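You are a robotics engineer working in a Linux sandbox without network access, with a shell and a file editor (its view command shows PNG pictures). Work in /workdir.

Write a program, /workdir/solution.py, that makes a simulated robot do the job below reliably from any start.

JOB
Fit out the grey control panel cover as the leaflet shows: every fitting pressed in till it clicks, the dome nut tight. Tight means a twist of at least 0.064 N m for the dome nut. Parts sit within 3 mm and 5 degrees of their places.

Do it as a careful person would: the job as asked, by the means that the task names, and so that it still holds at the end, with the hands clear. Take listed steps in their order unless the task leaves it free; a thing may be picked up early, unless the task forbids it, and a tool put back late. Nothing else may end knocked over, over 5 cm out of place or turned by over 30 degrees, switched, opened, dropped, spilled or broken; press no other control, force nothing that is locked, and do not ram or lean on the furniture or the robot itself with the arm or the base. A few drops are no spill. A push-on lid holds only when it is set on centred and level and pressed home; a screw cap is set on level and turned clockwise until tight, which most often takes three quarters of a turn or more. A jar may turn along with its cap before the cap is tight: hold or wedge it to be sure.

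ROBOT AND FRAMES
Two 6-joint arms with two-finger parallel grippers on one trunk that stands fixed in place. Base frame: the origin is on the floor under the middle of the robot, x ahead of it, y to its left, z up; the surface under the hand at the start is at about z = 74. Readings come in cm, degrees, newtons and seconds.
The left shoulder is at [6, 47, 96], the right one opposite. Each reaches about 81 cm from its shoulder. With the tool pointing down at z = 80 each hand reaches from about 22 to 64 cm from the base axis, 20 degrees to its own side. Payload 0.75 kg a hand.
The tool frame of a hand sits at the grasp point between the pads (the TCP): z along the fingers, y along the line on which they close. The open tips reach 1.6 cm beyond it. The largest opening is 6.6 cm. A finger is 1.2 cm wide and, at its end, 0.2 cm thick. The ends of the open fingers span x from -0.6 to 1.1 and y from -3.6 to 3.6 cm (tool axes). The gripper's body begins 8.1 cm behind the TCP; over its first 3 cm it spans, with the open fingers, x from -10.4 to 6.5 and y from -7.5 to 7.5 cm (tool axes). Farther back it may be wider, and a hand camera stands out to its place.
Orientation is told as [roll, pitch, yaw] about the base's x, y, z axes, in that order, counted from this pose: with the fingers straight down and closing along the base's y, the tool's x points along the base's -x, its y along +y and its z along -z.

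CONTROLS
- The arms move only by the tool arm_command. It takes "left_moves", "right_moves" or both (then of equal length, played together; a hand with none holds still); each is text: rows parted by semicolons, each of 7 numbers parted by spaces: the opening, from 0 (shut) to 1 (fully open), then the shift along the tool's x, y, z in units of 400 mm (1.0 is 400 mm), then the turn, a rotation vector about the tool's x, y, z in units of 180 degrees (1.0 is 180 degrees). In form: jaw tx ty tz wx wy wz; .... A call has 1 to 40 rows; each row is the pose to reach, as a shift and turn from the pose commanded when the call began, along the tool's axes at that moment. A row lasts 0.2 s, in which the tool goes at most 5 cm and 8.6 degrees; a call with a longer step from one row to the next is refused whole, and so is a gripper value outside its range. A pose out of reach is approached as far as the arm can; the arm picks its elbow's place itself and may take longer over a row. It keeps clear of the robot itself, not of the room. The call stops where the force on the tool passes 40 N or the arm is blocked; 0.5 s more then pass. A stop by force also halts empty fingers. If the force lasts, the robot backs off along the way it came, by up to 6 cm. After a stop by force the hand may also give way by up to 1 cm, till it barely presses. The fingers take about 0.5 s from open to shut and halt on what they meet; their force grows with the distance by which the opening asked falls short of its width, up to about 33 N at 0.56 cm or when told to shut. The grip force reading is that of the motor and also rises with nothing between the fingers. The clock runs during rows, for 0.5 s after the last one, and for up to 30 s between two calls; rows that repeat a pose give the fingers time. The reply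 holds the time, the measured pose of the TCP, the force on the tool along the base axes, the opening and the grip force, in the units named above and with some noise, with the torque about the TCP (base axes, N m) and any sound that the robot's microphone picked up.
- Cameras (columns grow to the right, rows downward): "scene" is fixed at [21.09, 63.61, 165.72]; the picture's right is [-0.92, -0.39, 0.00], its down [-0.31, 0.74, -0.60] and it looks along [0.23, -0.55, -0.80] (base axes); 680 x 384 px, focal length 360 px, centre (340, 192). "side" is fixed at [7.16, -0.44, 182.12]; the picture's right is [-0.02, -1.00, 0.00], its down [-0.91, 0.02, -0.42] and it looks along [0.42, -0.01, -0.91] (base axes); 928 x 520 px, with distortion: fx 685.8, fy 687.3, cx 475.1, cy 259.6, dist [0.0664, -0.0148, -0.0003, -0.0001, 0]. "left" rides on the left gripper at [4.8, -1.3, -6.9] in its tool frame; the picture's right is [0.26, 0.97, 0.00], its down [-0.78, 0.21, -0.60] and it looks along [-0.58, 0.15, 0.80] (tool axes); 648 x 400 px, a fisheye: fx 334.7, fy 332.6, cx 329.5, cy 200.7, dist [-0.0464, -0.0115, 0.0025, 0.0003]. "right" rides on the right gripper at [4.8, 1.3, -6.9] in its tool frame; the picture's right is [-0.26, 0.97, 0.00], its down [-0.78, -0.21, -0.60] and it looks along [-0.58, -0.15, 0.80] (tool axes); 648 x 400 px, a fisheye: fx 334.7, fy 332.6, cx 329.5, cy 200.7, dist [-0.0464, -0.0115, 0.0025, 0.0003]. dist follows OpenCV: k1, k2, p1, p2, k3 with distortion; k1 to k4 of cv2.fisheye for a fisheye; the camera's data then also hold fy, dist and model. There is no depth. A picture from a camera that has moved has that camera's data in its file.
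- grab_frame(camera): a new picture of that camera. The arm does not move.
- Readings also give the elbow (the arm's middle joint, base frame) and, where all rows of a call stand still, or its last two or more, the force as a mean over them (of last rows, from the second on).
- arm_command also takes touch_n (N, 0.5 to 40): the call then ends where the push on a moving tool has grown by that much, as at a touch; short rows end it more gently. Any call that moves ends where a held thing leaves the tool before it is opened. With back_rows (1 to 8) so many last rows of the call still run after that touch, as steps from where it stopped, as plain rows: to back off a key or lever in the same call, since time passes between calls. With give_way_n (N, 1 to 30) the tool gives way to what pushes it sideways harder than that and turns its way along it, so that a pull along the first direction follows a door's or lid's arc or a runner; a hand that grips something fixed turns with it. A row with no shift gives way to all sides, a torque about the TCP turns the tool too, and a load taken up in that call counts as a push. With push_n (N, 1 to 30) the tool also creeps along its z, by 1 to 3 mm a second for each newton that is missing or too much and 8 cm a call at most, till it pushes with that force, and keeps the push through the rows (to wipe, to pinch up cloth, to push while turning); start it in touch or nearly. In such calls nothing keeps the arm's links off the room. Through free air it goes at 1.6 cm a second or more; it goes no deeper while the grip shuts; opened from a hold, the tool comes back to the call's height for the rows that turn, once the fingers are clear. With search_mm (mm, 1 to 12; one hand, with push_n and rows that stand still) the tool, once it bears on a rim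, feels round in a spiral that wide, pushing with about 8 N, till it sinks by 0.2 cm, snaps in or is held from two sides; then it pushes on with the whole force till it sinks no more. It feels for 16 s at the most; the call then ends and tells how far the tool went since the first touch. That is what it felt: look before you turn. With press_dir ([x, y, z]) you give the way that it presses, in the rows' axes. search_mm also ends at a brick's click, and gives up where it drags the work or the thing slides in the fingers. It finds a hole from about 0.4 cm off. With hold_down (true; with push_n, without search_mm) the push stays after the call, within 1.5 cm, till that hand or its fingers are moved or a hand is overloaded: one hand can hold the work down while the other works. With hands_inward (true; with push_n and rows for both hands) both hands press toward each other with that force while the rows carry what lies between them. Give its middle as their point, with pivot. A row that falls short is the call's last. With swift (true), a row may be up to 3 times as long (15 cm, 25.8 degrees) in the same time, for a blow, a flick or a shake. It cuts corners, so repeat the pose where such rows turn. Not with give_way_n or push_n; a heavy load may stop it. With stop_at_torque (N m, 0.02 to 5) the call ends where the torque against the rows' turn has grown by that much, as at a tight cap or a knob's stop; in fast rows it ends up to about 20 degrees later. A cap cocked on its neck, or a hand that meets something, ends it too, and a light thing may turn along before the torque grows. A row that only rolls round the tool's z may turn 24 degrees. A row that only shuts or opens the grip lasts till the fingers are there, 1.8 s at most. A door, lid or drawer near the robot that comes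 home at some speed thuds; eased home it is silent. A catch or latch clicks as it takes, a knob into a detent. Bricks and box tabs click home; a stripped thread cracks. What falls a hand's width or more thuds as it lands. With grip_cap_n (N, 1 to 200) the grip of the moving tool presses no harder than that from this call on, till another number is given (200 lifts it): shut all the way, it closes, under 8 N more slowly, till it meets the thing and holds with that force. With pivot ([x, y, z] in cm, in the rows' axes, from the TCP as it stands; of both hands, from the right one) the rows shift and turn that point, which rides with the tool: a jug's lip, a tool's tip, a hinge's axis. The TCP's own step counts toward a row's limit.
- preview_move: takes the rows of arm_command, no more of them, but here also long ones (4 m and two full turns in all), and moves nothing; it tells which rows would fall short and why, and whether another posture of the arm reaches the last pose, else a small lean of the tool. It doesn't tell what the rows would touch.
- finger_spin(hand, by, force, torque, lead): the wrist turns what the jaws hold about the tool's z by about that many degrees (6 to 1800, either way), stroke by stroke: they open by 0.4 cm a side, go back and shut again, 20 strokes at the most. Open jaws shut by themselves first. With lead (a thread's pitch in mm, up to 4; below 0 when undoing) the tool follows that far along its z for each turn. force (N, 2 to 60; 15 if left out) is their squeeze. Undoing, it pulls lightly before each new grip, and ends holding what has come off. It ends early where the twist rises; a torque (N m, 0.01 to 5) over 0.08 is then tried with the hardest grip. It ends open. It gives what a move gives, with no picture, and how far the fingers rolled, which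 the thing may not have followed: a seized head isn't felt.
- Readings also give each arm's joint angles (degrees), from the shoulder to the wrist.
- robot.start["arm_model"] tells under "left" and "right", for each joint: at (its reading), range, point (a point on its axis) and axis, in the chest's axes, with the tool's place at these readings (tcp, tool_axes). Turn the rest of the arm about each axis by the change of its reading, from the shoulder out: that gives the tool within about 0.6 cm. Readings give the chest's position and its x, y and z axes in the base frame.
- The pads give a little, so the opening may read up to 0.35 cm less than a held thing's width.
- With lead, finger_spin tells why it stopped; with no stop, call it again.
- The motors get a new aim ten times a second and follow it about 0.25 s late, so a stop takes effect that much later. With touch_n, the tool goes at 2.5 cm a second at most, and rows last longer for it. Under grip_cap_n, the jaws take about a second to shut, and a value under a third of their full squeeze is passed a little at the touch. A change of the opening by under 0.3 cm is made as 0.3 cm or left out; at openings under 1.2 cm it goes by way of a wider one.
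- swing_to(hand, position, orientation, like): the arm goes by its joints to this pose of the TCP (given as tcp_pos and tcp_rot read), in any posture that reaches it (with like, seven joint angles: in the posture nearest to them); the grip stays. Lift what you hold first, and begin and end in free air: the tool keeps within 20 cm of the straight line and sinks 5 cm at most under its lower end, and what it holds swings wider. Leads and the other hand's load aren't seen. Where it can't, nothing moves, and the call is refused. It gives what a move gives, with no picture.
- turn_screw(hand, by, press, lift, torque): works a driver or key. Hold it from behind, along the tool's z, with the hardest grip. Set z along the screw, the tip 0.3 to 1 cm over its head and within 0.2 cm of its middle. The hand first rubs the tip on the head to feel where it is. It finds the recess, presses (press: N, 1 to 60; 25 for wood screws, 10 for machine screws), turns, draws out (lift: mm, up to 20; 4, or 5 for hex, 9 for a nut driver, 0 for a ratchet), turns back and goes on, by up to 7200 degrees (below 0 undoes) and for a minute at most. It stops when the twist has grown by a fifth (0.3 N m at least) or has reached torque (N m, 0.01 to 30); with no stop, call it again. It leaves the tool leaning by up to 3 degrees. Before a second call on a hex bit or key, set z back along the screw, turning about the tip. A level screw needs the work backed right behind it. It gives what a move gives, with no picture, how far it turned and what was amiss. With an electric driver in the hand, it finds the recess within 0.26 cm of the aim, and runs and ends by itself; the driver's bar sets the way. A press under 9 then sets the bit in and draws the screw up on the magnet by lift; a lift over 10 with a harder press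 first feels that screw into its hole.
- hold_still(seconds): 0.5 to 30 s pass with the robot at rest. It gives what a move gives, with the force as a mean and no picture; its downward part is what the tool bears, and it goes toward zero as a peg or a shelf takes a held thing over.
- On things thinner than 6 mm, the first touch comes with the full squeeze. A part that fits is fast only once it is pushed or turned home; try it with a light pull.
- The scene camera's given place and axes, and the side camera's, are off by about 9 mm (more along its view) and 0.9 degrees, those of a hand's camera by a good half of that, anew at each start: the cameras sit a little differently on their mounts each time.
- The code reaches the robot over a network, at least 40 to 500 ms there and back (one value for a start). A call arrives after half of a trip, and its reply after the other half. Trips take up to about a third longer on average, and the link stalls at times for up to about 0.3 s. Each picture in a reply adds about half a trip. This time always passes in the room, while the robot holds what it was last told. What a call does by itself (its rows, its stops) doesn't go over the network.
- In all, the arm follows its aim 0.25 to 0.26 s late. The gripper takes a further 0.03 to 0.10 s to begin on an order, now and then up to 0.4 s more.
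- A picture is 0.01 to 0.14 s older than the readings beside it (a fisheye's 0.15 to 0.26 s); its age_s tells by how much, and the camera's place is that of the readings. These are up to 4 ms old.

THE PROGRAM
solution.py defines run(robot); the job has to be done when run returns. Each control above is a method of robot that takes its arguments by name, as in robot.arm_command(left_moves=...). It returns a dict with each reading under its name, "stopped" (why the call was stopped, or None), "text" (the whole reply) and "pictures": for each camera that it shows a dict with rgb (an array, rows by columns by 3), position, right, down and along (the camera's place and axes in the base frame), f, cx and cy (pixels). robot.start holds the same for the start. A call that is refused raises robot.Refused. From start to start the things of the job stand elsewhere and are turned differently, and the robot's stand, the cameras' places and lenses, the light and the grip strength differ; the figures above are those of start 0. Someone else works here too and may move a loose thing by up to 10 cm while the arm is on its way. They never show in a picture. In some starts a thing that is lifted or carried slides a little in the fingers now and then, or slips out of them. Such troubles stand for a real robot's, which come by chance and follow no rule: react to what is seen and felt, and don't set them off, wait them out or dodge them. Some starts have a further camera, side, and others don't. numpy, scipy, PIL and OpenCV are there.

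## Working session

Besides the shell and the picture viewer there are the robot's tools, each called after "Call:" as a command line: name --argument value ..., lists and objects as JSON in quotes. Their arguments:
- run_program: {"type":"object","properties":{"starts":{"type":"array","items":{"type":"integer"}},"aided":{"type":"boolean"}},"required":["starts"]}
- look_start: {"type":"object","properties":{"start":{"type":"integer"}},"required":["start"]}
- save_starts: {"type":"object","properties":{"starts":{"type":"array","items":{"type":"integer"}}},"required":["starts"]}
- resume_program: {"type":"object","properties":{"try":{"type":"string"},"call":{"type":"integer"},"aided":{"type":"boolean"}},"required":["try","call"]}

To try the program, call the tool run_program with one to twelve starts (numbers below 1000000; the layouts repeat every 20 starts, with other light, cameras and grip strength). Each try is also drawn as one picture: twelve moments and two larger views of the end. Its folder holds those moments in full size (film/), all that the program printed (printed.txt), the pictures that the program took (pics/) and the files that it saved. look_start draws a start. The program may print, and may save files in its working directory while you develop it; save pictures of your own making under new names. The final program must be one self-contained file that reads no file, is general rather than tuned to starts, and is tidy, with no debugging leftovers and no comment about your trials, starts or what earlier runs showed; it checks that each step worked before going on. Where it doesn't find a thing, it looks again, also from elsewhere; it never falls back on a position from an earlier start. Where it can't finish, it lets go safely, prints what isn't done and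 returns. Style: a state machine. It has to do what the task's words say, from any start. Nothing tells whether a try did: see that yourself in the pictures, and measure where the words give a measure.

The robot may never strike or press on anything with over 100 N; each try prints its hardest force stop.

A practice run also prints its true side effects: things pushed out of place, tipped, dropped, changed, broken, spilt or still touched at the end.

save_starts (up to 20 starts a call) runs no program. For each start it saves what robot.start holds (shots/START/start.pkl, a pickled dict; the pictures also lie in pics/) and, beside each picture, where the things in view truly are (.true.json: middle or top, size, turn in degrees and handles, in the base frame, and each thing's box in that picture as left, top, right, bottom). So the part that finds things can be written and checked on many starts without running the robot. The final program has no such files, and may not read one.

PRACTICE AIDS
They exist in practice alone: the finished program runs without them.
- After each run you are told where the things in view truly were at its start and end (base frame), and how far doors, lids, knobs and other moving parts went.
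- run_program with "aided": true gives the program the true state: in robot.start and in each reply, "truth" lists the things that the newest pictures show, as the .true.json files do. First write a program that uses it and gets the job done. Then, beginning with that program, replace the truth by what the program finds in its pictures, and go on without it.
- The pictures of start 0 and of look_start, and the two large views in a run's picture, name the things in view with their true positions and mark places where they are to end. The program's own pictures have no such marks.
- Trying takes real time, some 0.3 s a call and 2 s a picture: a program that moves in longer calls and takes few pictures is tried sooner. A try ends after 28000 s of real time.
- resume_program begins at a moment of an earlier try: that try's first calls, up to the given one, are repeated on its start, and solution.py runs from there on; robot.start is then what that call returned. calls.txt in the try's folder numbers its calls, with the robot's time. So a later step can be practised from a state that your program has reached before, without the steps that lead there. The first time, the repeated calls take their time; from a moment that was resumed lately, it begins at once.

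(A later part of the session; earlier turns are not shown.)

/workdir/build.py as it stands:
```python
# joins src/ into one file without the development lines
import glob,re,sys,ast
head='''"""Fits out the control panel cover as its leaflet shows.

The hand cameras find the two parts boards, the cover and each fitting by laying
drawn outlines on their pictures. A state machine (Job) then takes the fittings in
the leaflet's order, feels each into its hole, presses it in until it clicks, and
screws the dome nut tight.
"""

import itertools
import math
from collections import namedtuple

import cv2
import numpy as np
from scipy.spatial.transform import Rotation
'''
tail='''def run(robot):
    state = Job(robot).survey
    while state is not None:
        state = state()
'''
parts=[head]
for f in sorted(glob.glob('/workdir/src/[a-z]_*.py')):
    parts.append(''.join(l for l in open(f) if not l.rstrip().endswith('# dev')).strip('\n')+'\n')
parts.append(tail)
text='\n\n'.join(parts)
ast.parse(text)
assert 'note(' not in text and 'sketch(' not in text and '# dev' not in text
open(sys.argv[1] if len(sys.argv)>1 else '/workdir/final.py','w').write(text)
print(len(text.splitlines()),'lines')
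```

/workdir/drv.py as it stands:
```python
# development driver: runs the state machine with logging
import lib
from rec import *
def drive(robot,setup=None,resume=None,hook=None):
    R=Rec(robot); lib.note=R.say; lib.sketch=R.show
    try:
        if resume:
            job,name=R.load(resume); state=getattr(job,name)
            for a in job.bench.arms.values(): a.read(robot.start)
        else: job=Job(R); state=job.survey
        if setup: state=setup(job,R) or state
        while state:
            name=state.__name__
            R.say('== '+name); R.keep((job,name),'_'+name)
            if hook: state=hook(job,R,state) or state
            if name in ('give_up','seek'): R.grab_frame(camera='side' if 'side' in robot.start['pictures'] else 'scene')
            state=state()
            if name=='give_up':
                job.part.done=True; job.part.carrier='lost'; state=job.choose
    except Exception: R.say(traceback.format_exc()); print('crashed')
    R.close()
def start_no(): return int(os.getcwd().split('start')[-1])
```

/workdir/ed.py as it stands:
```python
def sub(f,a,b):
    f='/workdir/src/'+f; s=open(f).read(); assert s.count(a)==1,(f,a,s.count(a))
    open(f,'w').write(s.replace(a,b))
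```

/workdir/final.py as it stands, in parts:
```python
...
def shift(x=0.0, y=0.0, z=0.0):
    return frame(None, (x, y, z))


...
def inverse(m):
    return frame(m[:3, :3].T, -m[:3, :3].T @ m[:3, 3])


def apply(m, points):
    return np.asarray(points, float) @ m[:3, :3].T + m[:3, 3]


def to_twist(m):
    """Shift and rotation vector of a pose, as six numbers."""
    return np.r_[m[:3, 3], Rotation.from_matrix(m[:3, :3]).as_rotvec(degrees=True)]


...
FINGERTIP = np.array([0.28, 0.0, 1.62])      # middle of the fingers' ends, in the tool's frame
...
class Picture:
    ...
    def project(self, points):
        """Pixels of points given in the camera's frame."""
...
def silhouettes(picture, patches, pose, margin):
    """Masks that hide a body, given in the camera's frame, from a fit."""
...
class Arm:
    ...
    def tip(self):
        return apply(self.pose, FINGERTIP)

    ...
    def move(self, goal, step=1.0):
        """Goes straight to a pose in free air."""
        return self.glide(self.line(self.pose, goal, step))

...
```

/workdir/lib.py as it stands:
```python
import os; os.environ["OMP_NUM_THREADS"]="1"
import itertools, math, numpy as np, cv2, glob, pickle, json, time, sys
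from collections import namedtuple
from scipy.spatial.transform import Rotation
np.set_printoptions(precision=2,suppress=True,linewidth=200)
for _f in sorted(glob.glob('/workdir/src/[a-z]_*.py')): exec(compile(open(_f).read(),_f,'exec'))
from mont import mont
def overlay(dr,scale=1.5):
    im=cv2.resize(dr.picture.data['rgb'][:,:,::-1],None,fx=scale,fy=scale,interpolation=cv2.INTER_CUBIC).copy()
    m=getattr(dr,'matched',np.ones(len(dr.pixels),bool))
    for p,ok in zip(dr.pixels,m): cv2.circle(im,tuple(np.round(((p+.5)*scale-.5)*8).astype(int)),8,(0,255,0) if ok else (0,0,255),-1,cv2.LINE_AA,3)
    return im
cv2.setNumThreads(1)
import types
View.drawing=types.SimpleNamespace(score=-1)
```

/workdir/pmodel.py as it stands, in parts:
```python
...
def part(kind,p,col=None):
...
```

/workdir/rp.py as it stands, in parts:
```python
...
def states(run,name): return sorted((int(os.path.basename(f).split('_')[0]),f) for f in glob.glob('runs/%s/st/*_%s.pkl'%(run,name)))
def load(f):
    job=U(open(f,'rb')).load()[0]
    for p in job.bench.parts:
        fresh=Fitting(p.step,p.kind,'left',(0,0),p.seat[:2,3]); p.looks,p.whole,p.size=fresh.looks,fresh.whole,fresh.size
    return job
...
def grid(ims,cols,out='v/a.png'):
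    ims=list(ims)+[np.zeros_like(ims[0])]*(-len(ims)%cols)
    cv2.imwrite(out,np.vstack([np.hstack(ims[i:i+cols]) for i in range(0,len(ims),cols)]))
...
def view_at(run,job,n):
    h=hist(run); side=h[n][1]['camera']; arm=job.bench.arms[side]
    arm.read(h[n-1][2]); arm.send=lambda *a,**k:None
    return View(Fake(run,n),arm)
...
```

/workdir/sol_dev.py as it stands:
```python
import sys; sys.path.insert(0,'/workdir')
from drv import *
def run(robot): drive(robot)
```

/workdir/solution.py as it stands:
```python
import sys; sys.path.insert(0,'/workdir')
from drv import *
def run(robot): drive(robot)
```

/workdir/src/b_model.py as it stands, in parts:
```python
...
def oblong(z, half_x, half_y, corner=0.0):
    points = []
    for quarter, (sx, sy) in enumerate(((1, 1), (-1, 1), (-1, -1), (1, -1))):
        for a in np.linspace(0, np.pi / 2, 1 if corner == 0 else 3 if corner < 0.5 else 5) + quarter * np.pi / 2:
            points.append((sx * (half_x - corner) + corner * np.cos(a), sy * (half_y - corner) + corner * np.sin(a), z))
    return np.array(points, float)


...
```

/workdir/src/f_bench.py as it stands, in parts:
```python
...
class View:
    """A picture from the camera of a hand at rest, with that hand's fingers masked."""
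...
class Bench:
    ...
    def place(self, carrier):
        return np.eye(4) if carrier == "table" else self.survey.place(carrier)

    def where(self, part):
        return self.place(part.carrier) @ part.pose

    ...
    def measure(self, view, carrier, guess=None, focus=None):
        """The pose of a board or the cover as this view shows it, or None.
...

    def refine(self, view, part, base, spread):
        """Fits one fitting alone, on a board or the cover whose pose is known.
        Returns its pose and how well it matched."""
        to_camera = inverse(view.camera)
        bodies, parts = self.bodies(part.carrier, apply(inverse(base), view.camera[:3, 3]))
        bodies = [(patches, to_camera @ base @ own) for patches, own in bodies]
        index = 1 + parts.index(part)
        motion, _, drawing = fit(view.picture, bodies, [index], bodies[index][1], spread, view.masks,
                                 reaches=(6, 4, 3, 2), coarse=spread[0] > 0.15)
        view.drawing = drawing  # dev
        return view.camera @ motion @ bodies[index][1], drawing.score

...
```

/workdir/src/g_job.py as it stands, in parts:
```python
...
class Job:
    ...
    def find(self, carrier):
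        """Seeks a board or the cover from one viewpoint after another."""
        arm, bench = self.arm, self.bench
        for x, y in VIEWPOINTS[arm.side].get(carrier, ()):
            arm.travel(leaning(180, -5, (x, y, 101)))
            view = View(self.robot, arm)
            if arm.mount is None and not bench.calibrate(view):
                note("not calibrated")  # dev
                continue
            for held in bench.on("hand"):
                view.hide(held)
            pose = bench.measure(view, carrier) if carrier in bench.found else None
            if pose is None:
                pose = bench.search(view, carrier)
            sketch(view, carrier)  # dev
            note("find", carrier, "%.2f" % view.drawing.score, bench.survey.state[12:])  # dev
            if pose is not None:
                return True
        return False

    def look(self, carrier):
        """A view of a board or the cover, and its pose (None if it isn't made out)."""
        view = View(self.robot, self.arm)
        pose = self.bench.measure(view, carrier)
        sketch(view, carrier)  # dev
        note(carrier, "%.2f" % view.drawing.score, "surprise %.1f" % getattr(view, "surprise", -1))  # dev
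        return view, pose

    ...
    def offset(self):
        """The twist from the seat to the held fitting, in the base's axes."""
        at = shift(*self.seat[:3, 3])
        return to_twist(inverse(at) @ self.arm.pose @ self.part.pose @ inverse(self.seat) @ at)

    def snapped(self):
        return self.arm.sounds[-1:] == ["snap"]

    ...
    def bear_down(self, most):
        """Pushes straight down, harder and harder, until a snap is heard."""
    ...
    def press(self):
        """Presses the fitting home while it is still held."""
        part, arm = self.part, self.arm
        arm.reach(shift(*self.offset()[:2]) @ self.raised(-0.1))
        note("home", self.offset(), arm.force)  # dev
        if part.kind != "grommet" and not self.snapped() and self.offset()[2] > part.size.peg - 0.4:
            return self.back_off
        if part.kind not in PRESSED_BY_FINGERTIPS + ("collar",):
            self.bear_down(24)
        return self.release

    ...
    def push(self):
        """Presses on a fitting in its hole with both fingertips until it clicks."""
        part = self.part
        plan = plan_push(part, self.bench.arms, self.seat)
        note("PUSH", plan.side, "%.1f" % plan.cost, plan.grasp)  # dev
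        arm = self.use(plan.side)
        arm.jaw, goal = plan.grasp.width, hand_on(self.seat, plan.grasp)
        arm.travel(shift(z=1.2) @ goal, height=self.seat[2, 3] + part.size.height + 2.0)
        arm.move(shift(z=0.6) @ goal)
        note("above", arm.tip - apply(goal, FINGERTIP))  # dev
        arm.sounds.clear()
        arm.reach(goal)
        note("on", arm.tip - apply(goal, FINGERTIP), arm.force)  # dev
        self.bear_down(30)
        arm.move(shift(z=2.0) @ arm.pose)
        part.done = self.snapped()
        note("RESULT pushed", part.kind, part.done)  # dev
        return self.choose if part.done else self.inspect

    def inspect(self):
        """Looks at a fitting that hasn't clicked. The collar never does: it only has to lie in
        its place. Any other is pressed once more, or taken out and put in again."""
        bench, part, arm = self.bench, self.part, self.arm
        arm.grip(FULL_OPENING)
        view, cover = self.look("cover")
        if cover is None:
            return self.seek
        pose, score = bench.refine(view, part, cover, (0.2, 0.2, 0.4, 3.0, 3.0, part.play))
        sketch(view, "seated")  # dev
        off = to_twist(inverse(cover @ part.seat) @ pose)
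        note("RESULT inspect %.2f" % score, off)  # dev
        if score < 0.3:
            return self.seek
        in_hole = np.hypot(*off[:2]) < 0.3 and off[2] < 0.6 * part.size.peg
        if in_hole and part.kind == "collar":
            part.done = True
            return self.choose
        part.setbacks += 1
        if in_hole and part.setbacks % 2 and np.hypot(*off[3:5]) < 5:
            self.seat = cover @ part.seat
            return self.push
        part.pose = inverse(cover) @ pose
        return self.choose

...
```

View /workdir/v/a.png

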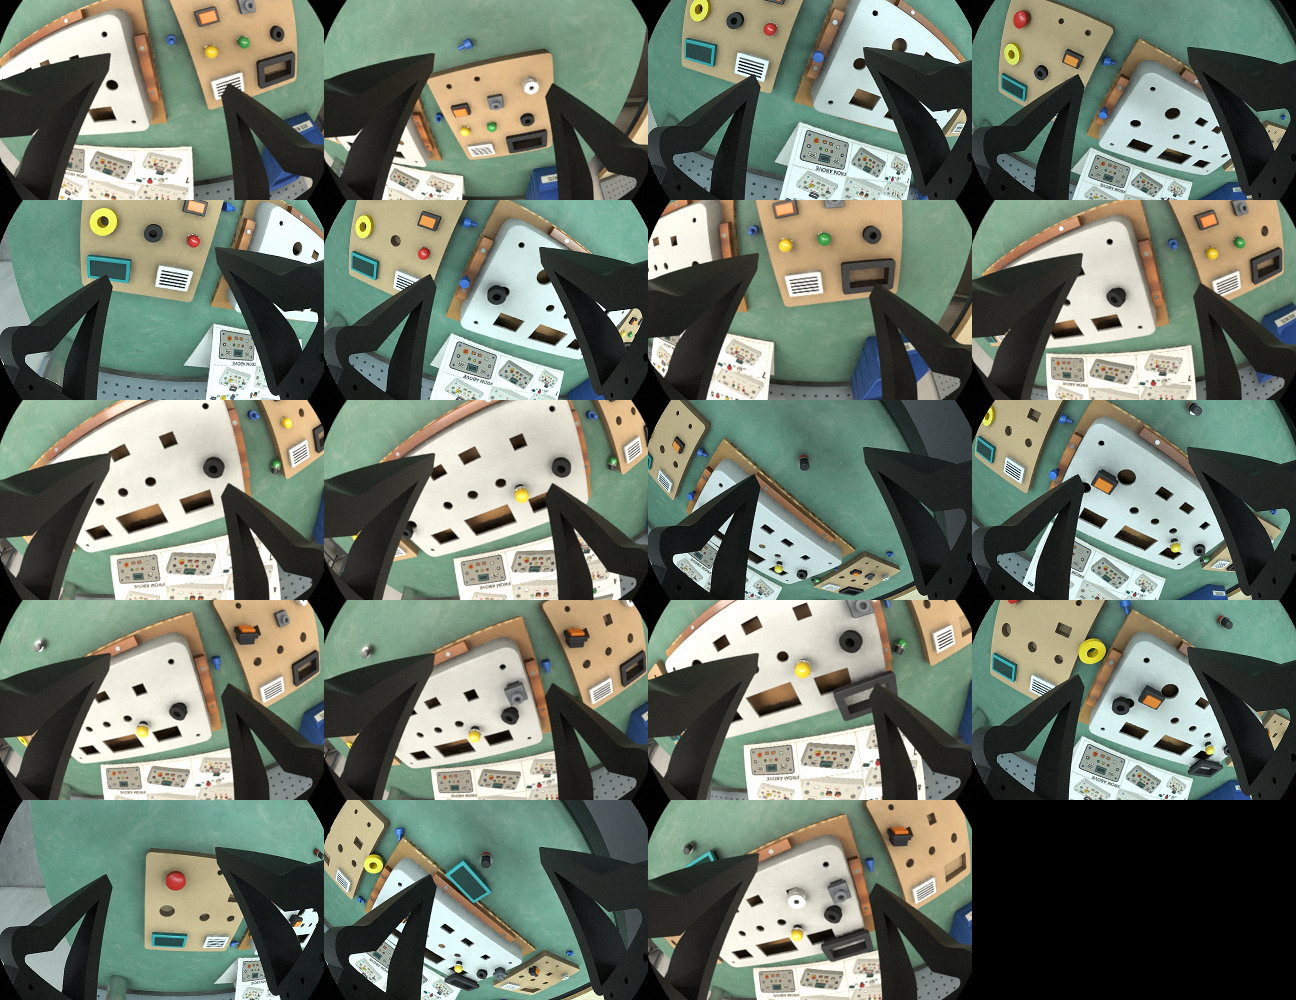

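```bash
cd /workdir && python3 - <<'E'
from ed import sub
sub('g_job.py','''        if part.kind != "grommet" and not self.snapped() and self.offset()[2] > part.size.peg - 0.4:
''','''        most = {"grommet": math.inf, "bezel": 0.4}.get(part.kind, part.size.peg - 0.4)       # these two tip in the grip
        if not self.snapped() and self.offset()[2] > most:
''')
sub('g_job.py','''        self.bear_down(30)
        arm.move(shift(z=2.0) @ arm.pose)
''','''        if arm.tip[2] < apply(goal, FINGERTIP)[2] + 0.95:
            self.bear_down(30)
        arm.move(shift(z=2.0) @ arm.pose)
''')
sub('f_bench.py','''    def refine(self, view''','''    def measure_around(self, view, part):
        """Measures what a fitting is on without that fitting, which may be out of place."""
        masks = view.masks
        view.masks = masks + silhouettes(view.picture, part.looks, inverse(view.camera) @ self.where(part), 12)
        pose = self.measure(view, part.carrier)
        view.masks = masks
        return pose

    def refine(self, view''')
sub('g_job.py','''        view, cover = self.look("cover")
        if cover is None:
            return self.seek
        pose, score = bench.refine(view, part, cover, (0.2, 0.2, 0.4, 3.0, 3.0, part.play))
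''','''        view = View(self.robot, arm)
        cover = bench.measure_around(view, part)
        if cover is None:
            return self.seek
        pose, score = bench.refine(view, part, cover, (0.25, 0.25, 0.5, 3.5, 3.5, part.play))
''')
E
python3 - <<'E'
import os; os.chdir('/workdir')
from rp import *
for d in sorted(glob.glob('runs/028_start*')):
    run=d[5:]
    if run.endswith('118'): continue
    for n,f in states(run,'inspect'):
        job=load(f); b=job.bench; p=job.part; v=view_at(run,job,n+3)
        c=b.measure_around(v,p); s0=v.drawing.score
        if c is None: print(run,p.kind,'no cover',s0); continue
        pose,s=b.refine(v,p,c,(0.25,0.25,0.5,3.5,3.5,p.play)); print(run,p.kind,'%.2f %.2f'%(s0,s),to_twist(inverse(c@p.seat)@pose))
E
python3 build.py solution.py
```

```text
028_start104 collar 0.97 0.71 [ 0.02 -0.01 -0.03  0.5   0.34 -0.  ]
028_start104 bezel 0.82 0.67 [-0.14 -0.44  0.72 -6.39  2.1   0.75]
028_start105 collar 0.97 0.81 [-0.01  0.01 -0.06  0.55  0.05  0.  ]
028_start106 collar 0.85 0.83 [-0.02 -0.01 -0.06  0.26  0.14  0.  ]
028_start108 collar 0.95 0.81 [ 0.03  0.05 -0.05  0.23 -0.1   0.  ]
028_start111 collar 0.93 0.79 [-0.03 -0.   -0.01  0.19  0.09 -0.  ]
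028_start111 window 0.87 0.92 [-0.    0.09  0.77 -9.83  0.02  1.01]
028_start112 collar 0.97 0.78 [ 0.   -0.02 -0.07  0.39 -0.01 -0.  ]
028_start112 window 0.81 0.90 [ -0.01  -0.27   0.82 -10.99   0.32   0.8 ]
028_start113 collar 0.95 0.69 [ 0.    0.01 -0.03 -0.44  0.27 -0.  ]
028_start113 window 0.79 0.98 [  0.01  -0.03   0.76 -10.21   0.02   1.1 ]
028_start114 collar 0.97 0.79 [-0.    0.05 -0.04  0.15  0.01 -0.  ]
028_start115 collar 0.98 0.81 [ 0.01  0.02 -0.04  0.32  0.17 -0.  ]
028_start115 window 0.83 0.95 [-0.03  0.09  0.76 -9.97  0.21  0.87]
028_start116 collar 0.93 0.80 [-0.02 -0.02 -0.03  0.14  0.1  -0.  ]
028_start119 collar 0.93 0.81 [ 0.05  0.02 -0.04  0.3  -0.   -0.  ]
1661 lines
```

Call:
run_program --starts '[158,140,143,144]'

```text
start 158: the program ran to its end; ended at 1244 s after 545 calls; force stops 0; side effects: none; picture: runs/031_start158/film.png
truly, at the start (base frame, cm): stop collar middle [46.8, -38.9, 76.2], turned -64.0 degrees; display bezel middle [59.0, 44.5, 76.2], turned -103.0 degrees; vent grille middle [56.6, 34.3, 76.2], turned -103.0 degrees; vent grille middle [48.7, -24.4, 76.2], turned -64.0 degrees; lamp lens middle [41.7, -26.2, 76.4], turned -64.0 degrees; lamp lens middle [49.4, 34.4, 76.4], turned -103.0 degrees; lamp lens middle [50.7, 39.8, 76.4], turned -103.0 degrees; push key middle [44.5, 36.6, 76.2], turned -103.0 degrees; push key middle [37.4, -29.4, 76.2], turned -64.0 degrees; rubber grommet middle [52.3, 46.6, 76.2], turned -103.0 degrees; rubber grommet middle [44.4, -31.5, 76.2], turned -64.0 degrees; cable gland middle [45.6, 43.0, 76.5], turned -103.0 degrees; push rivet middle [39.5, 37.3, 76.0], turned -103.0 degrees; push rivet middle [40.5, 42.2, 76.0], turned -103.0 degrees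; push rivet middle [32.7, -31.1, 76.0], turned -64.0 degrees; push rivet middle [34.9, -35.6, 76.0], turned -64.0 degrees
truly, at the end (base frame, cm): stop collar middle [48.1, -4.0, 79.2], turned -86.0 degrees; display bezel middle [58.7, 5.0, 79.2], turned -90.0 degrees; vent grille middle [58.7, 14.5, 79.2], turned -89.0 degrees; vent grille middle [58.7, -4.5, 79.2], turned -90.0 degrees; lamp lens middle [52.7, 9.5, 79.4], turned -10.0 degrees; lamp lens middle [52.7, 5.0, 79.4], turned -130.0 degrees; lamp lens middle [52.7, 0.5, 79.4], turned -150.0 degrees; push key middle [47.1, 7.7, 79.2], turned -90.0 degrees; push key middle [47.1, 2.4, 79.2], turned -90.0 degrees; rubber grommet middle [53.3, 18.5, 79.3], turned -142.0 degrees; rubber grommet middle [53.3, -8.5, 79.3], turned -50.0 degrees; cable gland middle [48.1, 14.0, 79.5], turned -89.0 degrees; push rivet middle [61.1, 19.8, 79.1], turned -91.0 degrees; push rivet middle [45.5, 19.8, 79.1], turned -129.0 degrees; push rivet middle [61.1, -9.8, 79.1], turned -83.0 degrees; push rivet middle [45.5, -9.8, 79.1], turned -41.0 degrees
All fittings are in and the dome nut is tight.

start 140: the program ran to its end; ended at 1126 s after 587 calls; force stops 4, the hardest at 40 N; side effects: none; picture: runs/031_start140/film.png
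truly, at the start (base frame, cm): stop collar middle [51.7, -39.4, 76.2], turned -89.0 degrees; display bezel middle [58.4, 46.4, 76.2], turned -90.0 degrees; vent grille middle [58.4, 35.9, 76.2], turned -90.0 degrees; vent grille middle [59.4, -27.0, 76.2], turned -89.0 degrees; lamp lens middle [52.3, -25.6, 76.4], turned -89.0 degrees; lamp lens middle [51.3, 34.5, 76.4], turned -90.0 degrees; lamp lens middle [51.4, 40.0, 76.4], turned -90.0 degrees; push key middle [46.0, 35.5, 76.2], turned -90.0 degrees; push key middle [47.1, -26.8, 76.2], turned -89.0 degrees; rubber grommet middle [51.4, 47.0, 76.2], turned -90.0 degrees; rubber grommet middle [52.5, -31.6, 76.2], turned -89.0 degrees; cable gland middle [45.7, 42.0, 76.5], turned -90.0 degrees; push rivet middle [41.0, 35.0, 76.0], turned -90.0 degrees; push rivet middle [40.9, 40.0, 76.0], turned -90.0 degrees; push rivet middle [42.0, -26.4, 76.0], turned -89.0 degrees; push rivet middle [42.2, -31.4, 76.0], turned -89.0 degrees
truly, at the end (base frame, cm): stop collar middle [48.0, -3.9, 79.2], turned -83.0 degrees; display bezel middle [58.6, 5.1, 79.2], turned -90.0 degrees; vent grille middle [58.6, 14.6, 79.2], turned -90.0 degrees; vent grille middle [58.6, -4.4, 79.2], turned -90.0 degrees; lamp lens middle [52.6, 9.6, 79.4], turned -31.0 degrees; lamp lens middle [52.6, 5.1, 79.4], turned -120.0 degrees; lamp lens middle [52.6, 0.6, 79.4], turned -121.0 degrees; push key middle [47.0, 7.7, 79.2], turned -90.0 degrees; push key middle [47.0, 2.5, 79.3], turned -90.0 degrees; rubber grommet middle [53.3, 18.6, 79.3], turned -122.0 degrees; rubber grommet middle [53.2, -8.4, 79.3], turned -76.0 degrees; cable gland middle [48.1, 14.1, 79.5], turned -91.0 degrees; push rivet middle [61.1, 19.9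, 79.1], turned -99.0 degrees; push rivet middle [45.5, 19.9, 79.1], turned -110.0 degrees; push rivet middle [61.0, -9.7, 79.1], turned -60.0 degrees; push rivet middle [45.4, -9.7, 79.1], turned -70.0 degrees
All fittings are in and the dome nut is tight.

start 143: the program ran to its end; ended at 1059 s after 510 calls; force stops 0; side effects: none; picture: runs/031_start143/film.png
truly, at the start (base frame, cm): stop collar middle [55.8, -36.5, 76.2], turned -83.0 degrees; display bezel middle [59.7, 42.8, 76.2], turned -92.0 degrees; vent grille middle [59.3, 32.3, 76.2], turned -92.0 degrees; vent grille middle [62.3, -23.4, 76.2], turned -83.0 degrees; lamp lens middle [55.2, -22.8, 76.4], turned -83.0 degrees; lamp lens middle [52.3, 31.0, 76.4], turned -92.0 degrees; lamp lens middle [52.5, 36.5, 76.4], turned -92.0 degrees; push key middle [47.0, 32.2, 76.2], turned -92.0 degrees; push key middle [50.1, -24.4, 76.2], turned -83.0 degrees; rubber grommet middle [52.7, 43.5, 76.2], turned -92.0 degrees; rubber grommet middle [55.9, -28.7, 76.2], turned -83.0 degrees; cable gland middle [46.8, 38.7, 76.5], turned -92.0 degrees; push rivet middle [42.0, 31.9, 76.0], turned -92.0 degrees; push rivet middle [42.0, 36.9, 76.0], turned -92.0 degrees; push rivet middle [45.0, -24.5, 76.0], turned -83.0 degrees; push rivet middle [45.6, -29.4, 76.0], turned -83.0 degrees
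truly, at the end (base frame, cm): stop collar middle [48.2, -3.9, 79.2], turned -87.0 degrees; display bezel middle [58.8, 5.0, 79.2], turned -90.0 degrees; vent grille middle [58.8, 14.5, 79.2], turned -90.0 degrees; vent grille middle [58.8, -4.5, 79.2], turned -90.0 degrees; lamp lens middle [52.8, 9.5, 79.4], turned -30.0 degrees; lamp lens middle [52.8, 5.0, 79.4], turned -108.0 degrees; lamp lens middle [52.8, 0.5, 79.4], turned -130.0 degrees; push key middle [47.2, 7.6, 79.2], turned -90.0 degrees; push key middle [47.2, 2.4, 79.2], turned -90.0 degrees; rubber grommet middle [53.4, 18.5, 79.3], turned -120.0 degrees; rubber grommet middle [53.4, -8.5, 79.3], turned -68.0 degrees; cable gland middle [48.2, 14.1, 79.5], turned -90.0 degrees; push rivet middle [61.2, 19.8, 79.1], turned -100.0 degrees; push rivet middle [45.6, 19.8, 79.1], turned -111.0 degrees; push rivet middle [61.2, -9.8, 79.1], turned -59.0 degrees; push rivet middle [45.6, -9.8, 79.1], turned -60.0 degrees
All fittings are in and the dome nut is tight.

start 144: the program ran to its end; ended at 977 s after 494 calls; force stops 0; side effects: none; picture: runs/031_start144/film.png
truly, at the start (base frame, cm): stop collar middle [50.2, -37.4, 76.2], turned -80.0 degrees; display bezel middle [48.1, 43.9, 76.2], turned -77.0 degrees; vent grille middle [50.4, 33.7, 76.2], turned -77.0 degrees; vent grille middle [55.9, -24.0, 76.2], turned -80.0 degrees; lamp lens middle [48.7, -23.8, 76.4], turned -80.0 degrees; lamp lens middle [43.9, 30.6, 76.4], turned -77.0 degrees; lamp lens middle [42.7, 36.0, 76.4], turned -77.0 degrees; push key middle [38.6, 30.4, 76.2], turned -77.0 degrees; push key middle [43.7, -25.7, 76.2], turned -80.0 degrees; rubber grommet middle [41.2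, 42.8, 76.2], turned -77.0 degrees; rubber grommet middle [49.8, -29.7, 76.2], turned -80.0 degrees; cable gland middle [36.7, 36.7, 76.5], turned -77.0 degrees; push rivet middle [33.8, 28.8, 76.0], turned -77.0 degrees; push rivet middle [32.5, 33.7, 76.0], turned -77.0 degrees; push rivet middle [38.7, -26.1, 76.0], turned -80.0 degrees; push rivet middle [39.6, -31.1, 76.0], turned -80.0 degrees
truly, at the end (base frame, cm): stop collar middle [48.1, -4.0, 79.2], turned -81.0 degrees; display bezel middle [58.7, 5.0, 79.2], turned -90.0 degrees; vent grille middle [58.7, 14.5, 79.2], turned -90.0 degrees; vent grille middle [58.7, -4.5, 79.2], turned -90.0 degrees; lamp lens middle [52.7, 9.5, 79.4], turned -30.0 degrees; lamp lens middle [52.7, 5.0, 79.4], turned -90.0 degrees; lamp lens middle [52.7, 0.5, 79.4], turned -130.0 degrees; push key middle [47.1, 7.7, 79.2], turned -90.0 degrees; push key middle [47.1, 2.4, 79.3], turned -90.0 degrees; rubber grommet middle [53.3, 18.5, 79.3], turned -98.0 degrees; rubber grommet middle [53.3, -8.5, 79.3], turned -73.0 degrees; cable gland middle [48.1, 14.0, 79.5], turned -90.0 degrees; push rivet middle [61.1, 19.8, 79.1], turned -41.0 degrees; push rivet middle [45.5, 19.8, 79.1], turned -90.0 degrees; push rivet middle [61.1, -9.8, 79.1], turned -59.0 degrees; push rivet middle [45.5, -9.8, 79.1], turned -61.0 degrees
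All fittings are in and the dome nut is tight.
```

```bash
cd /workdir && cp solution.py bak/final_031.py
```

```text
(no output)
```

View /workdir/runs/031_start140/film.png

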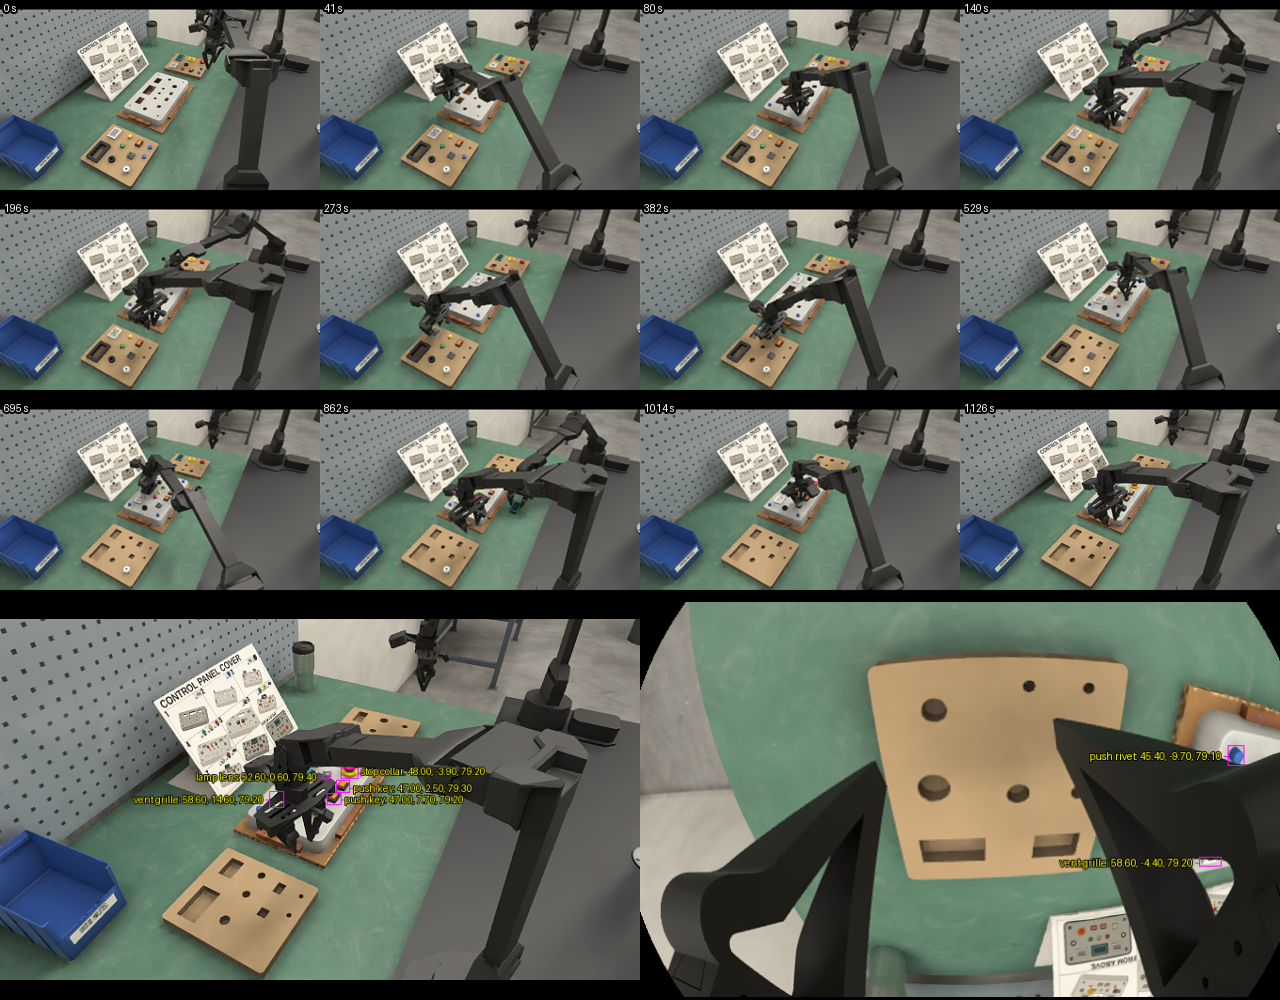

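```bash
cd /workdir && cp sol_dev.py solution.py && python3 - <<'E'
from rp import *
run='028_start104'
ims=[]
for st,m in (('seek',384),('choose',7)):
    n,f=states(run,st)[0]; job=load(f); b=job.bench
    v=view_at(run,job,m); c=b.measure(v,'cover')
    im=cv2.resize(v.picture.data['rgb'][:,:,::-1],None,fx=1.5,fy=1.5).copy()
    for hx,hy,z,col in ((12.8,19.8,-4.2,(0,0,255)),(11.8,18.8,-2.2,(255,0,0))):
        R=oblong(z,hx,hy); P=np.vstack([np.linspace(R[i],R[(i+1)%4],30) for i in range(4)])
        for p in v.picture.project(apply(inverse(v.camera)@c,P)): cv2.circle(im,tuple((p*1.5).astype(int)),1,col,-1)
    ims.append(im)
grid(ims,1)
E
```

```text
(no output)
```

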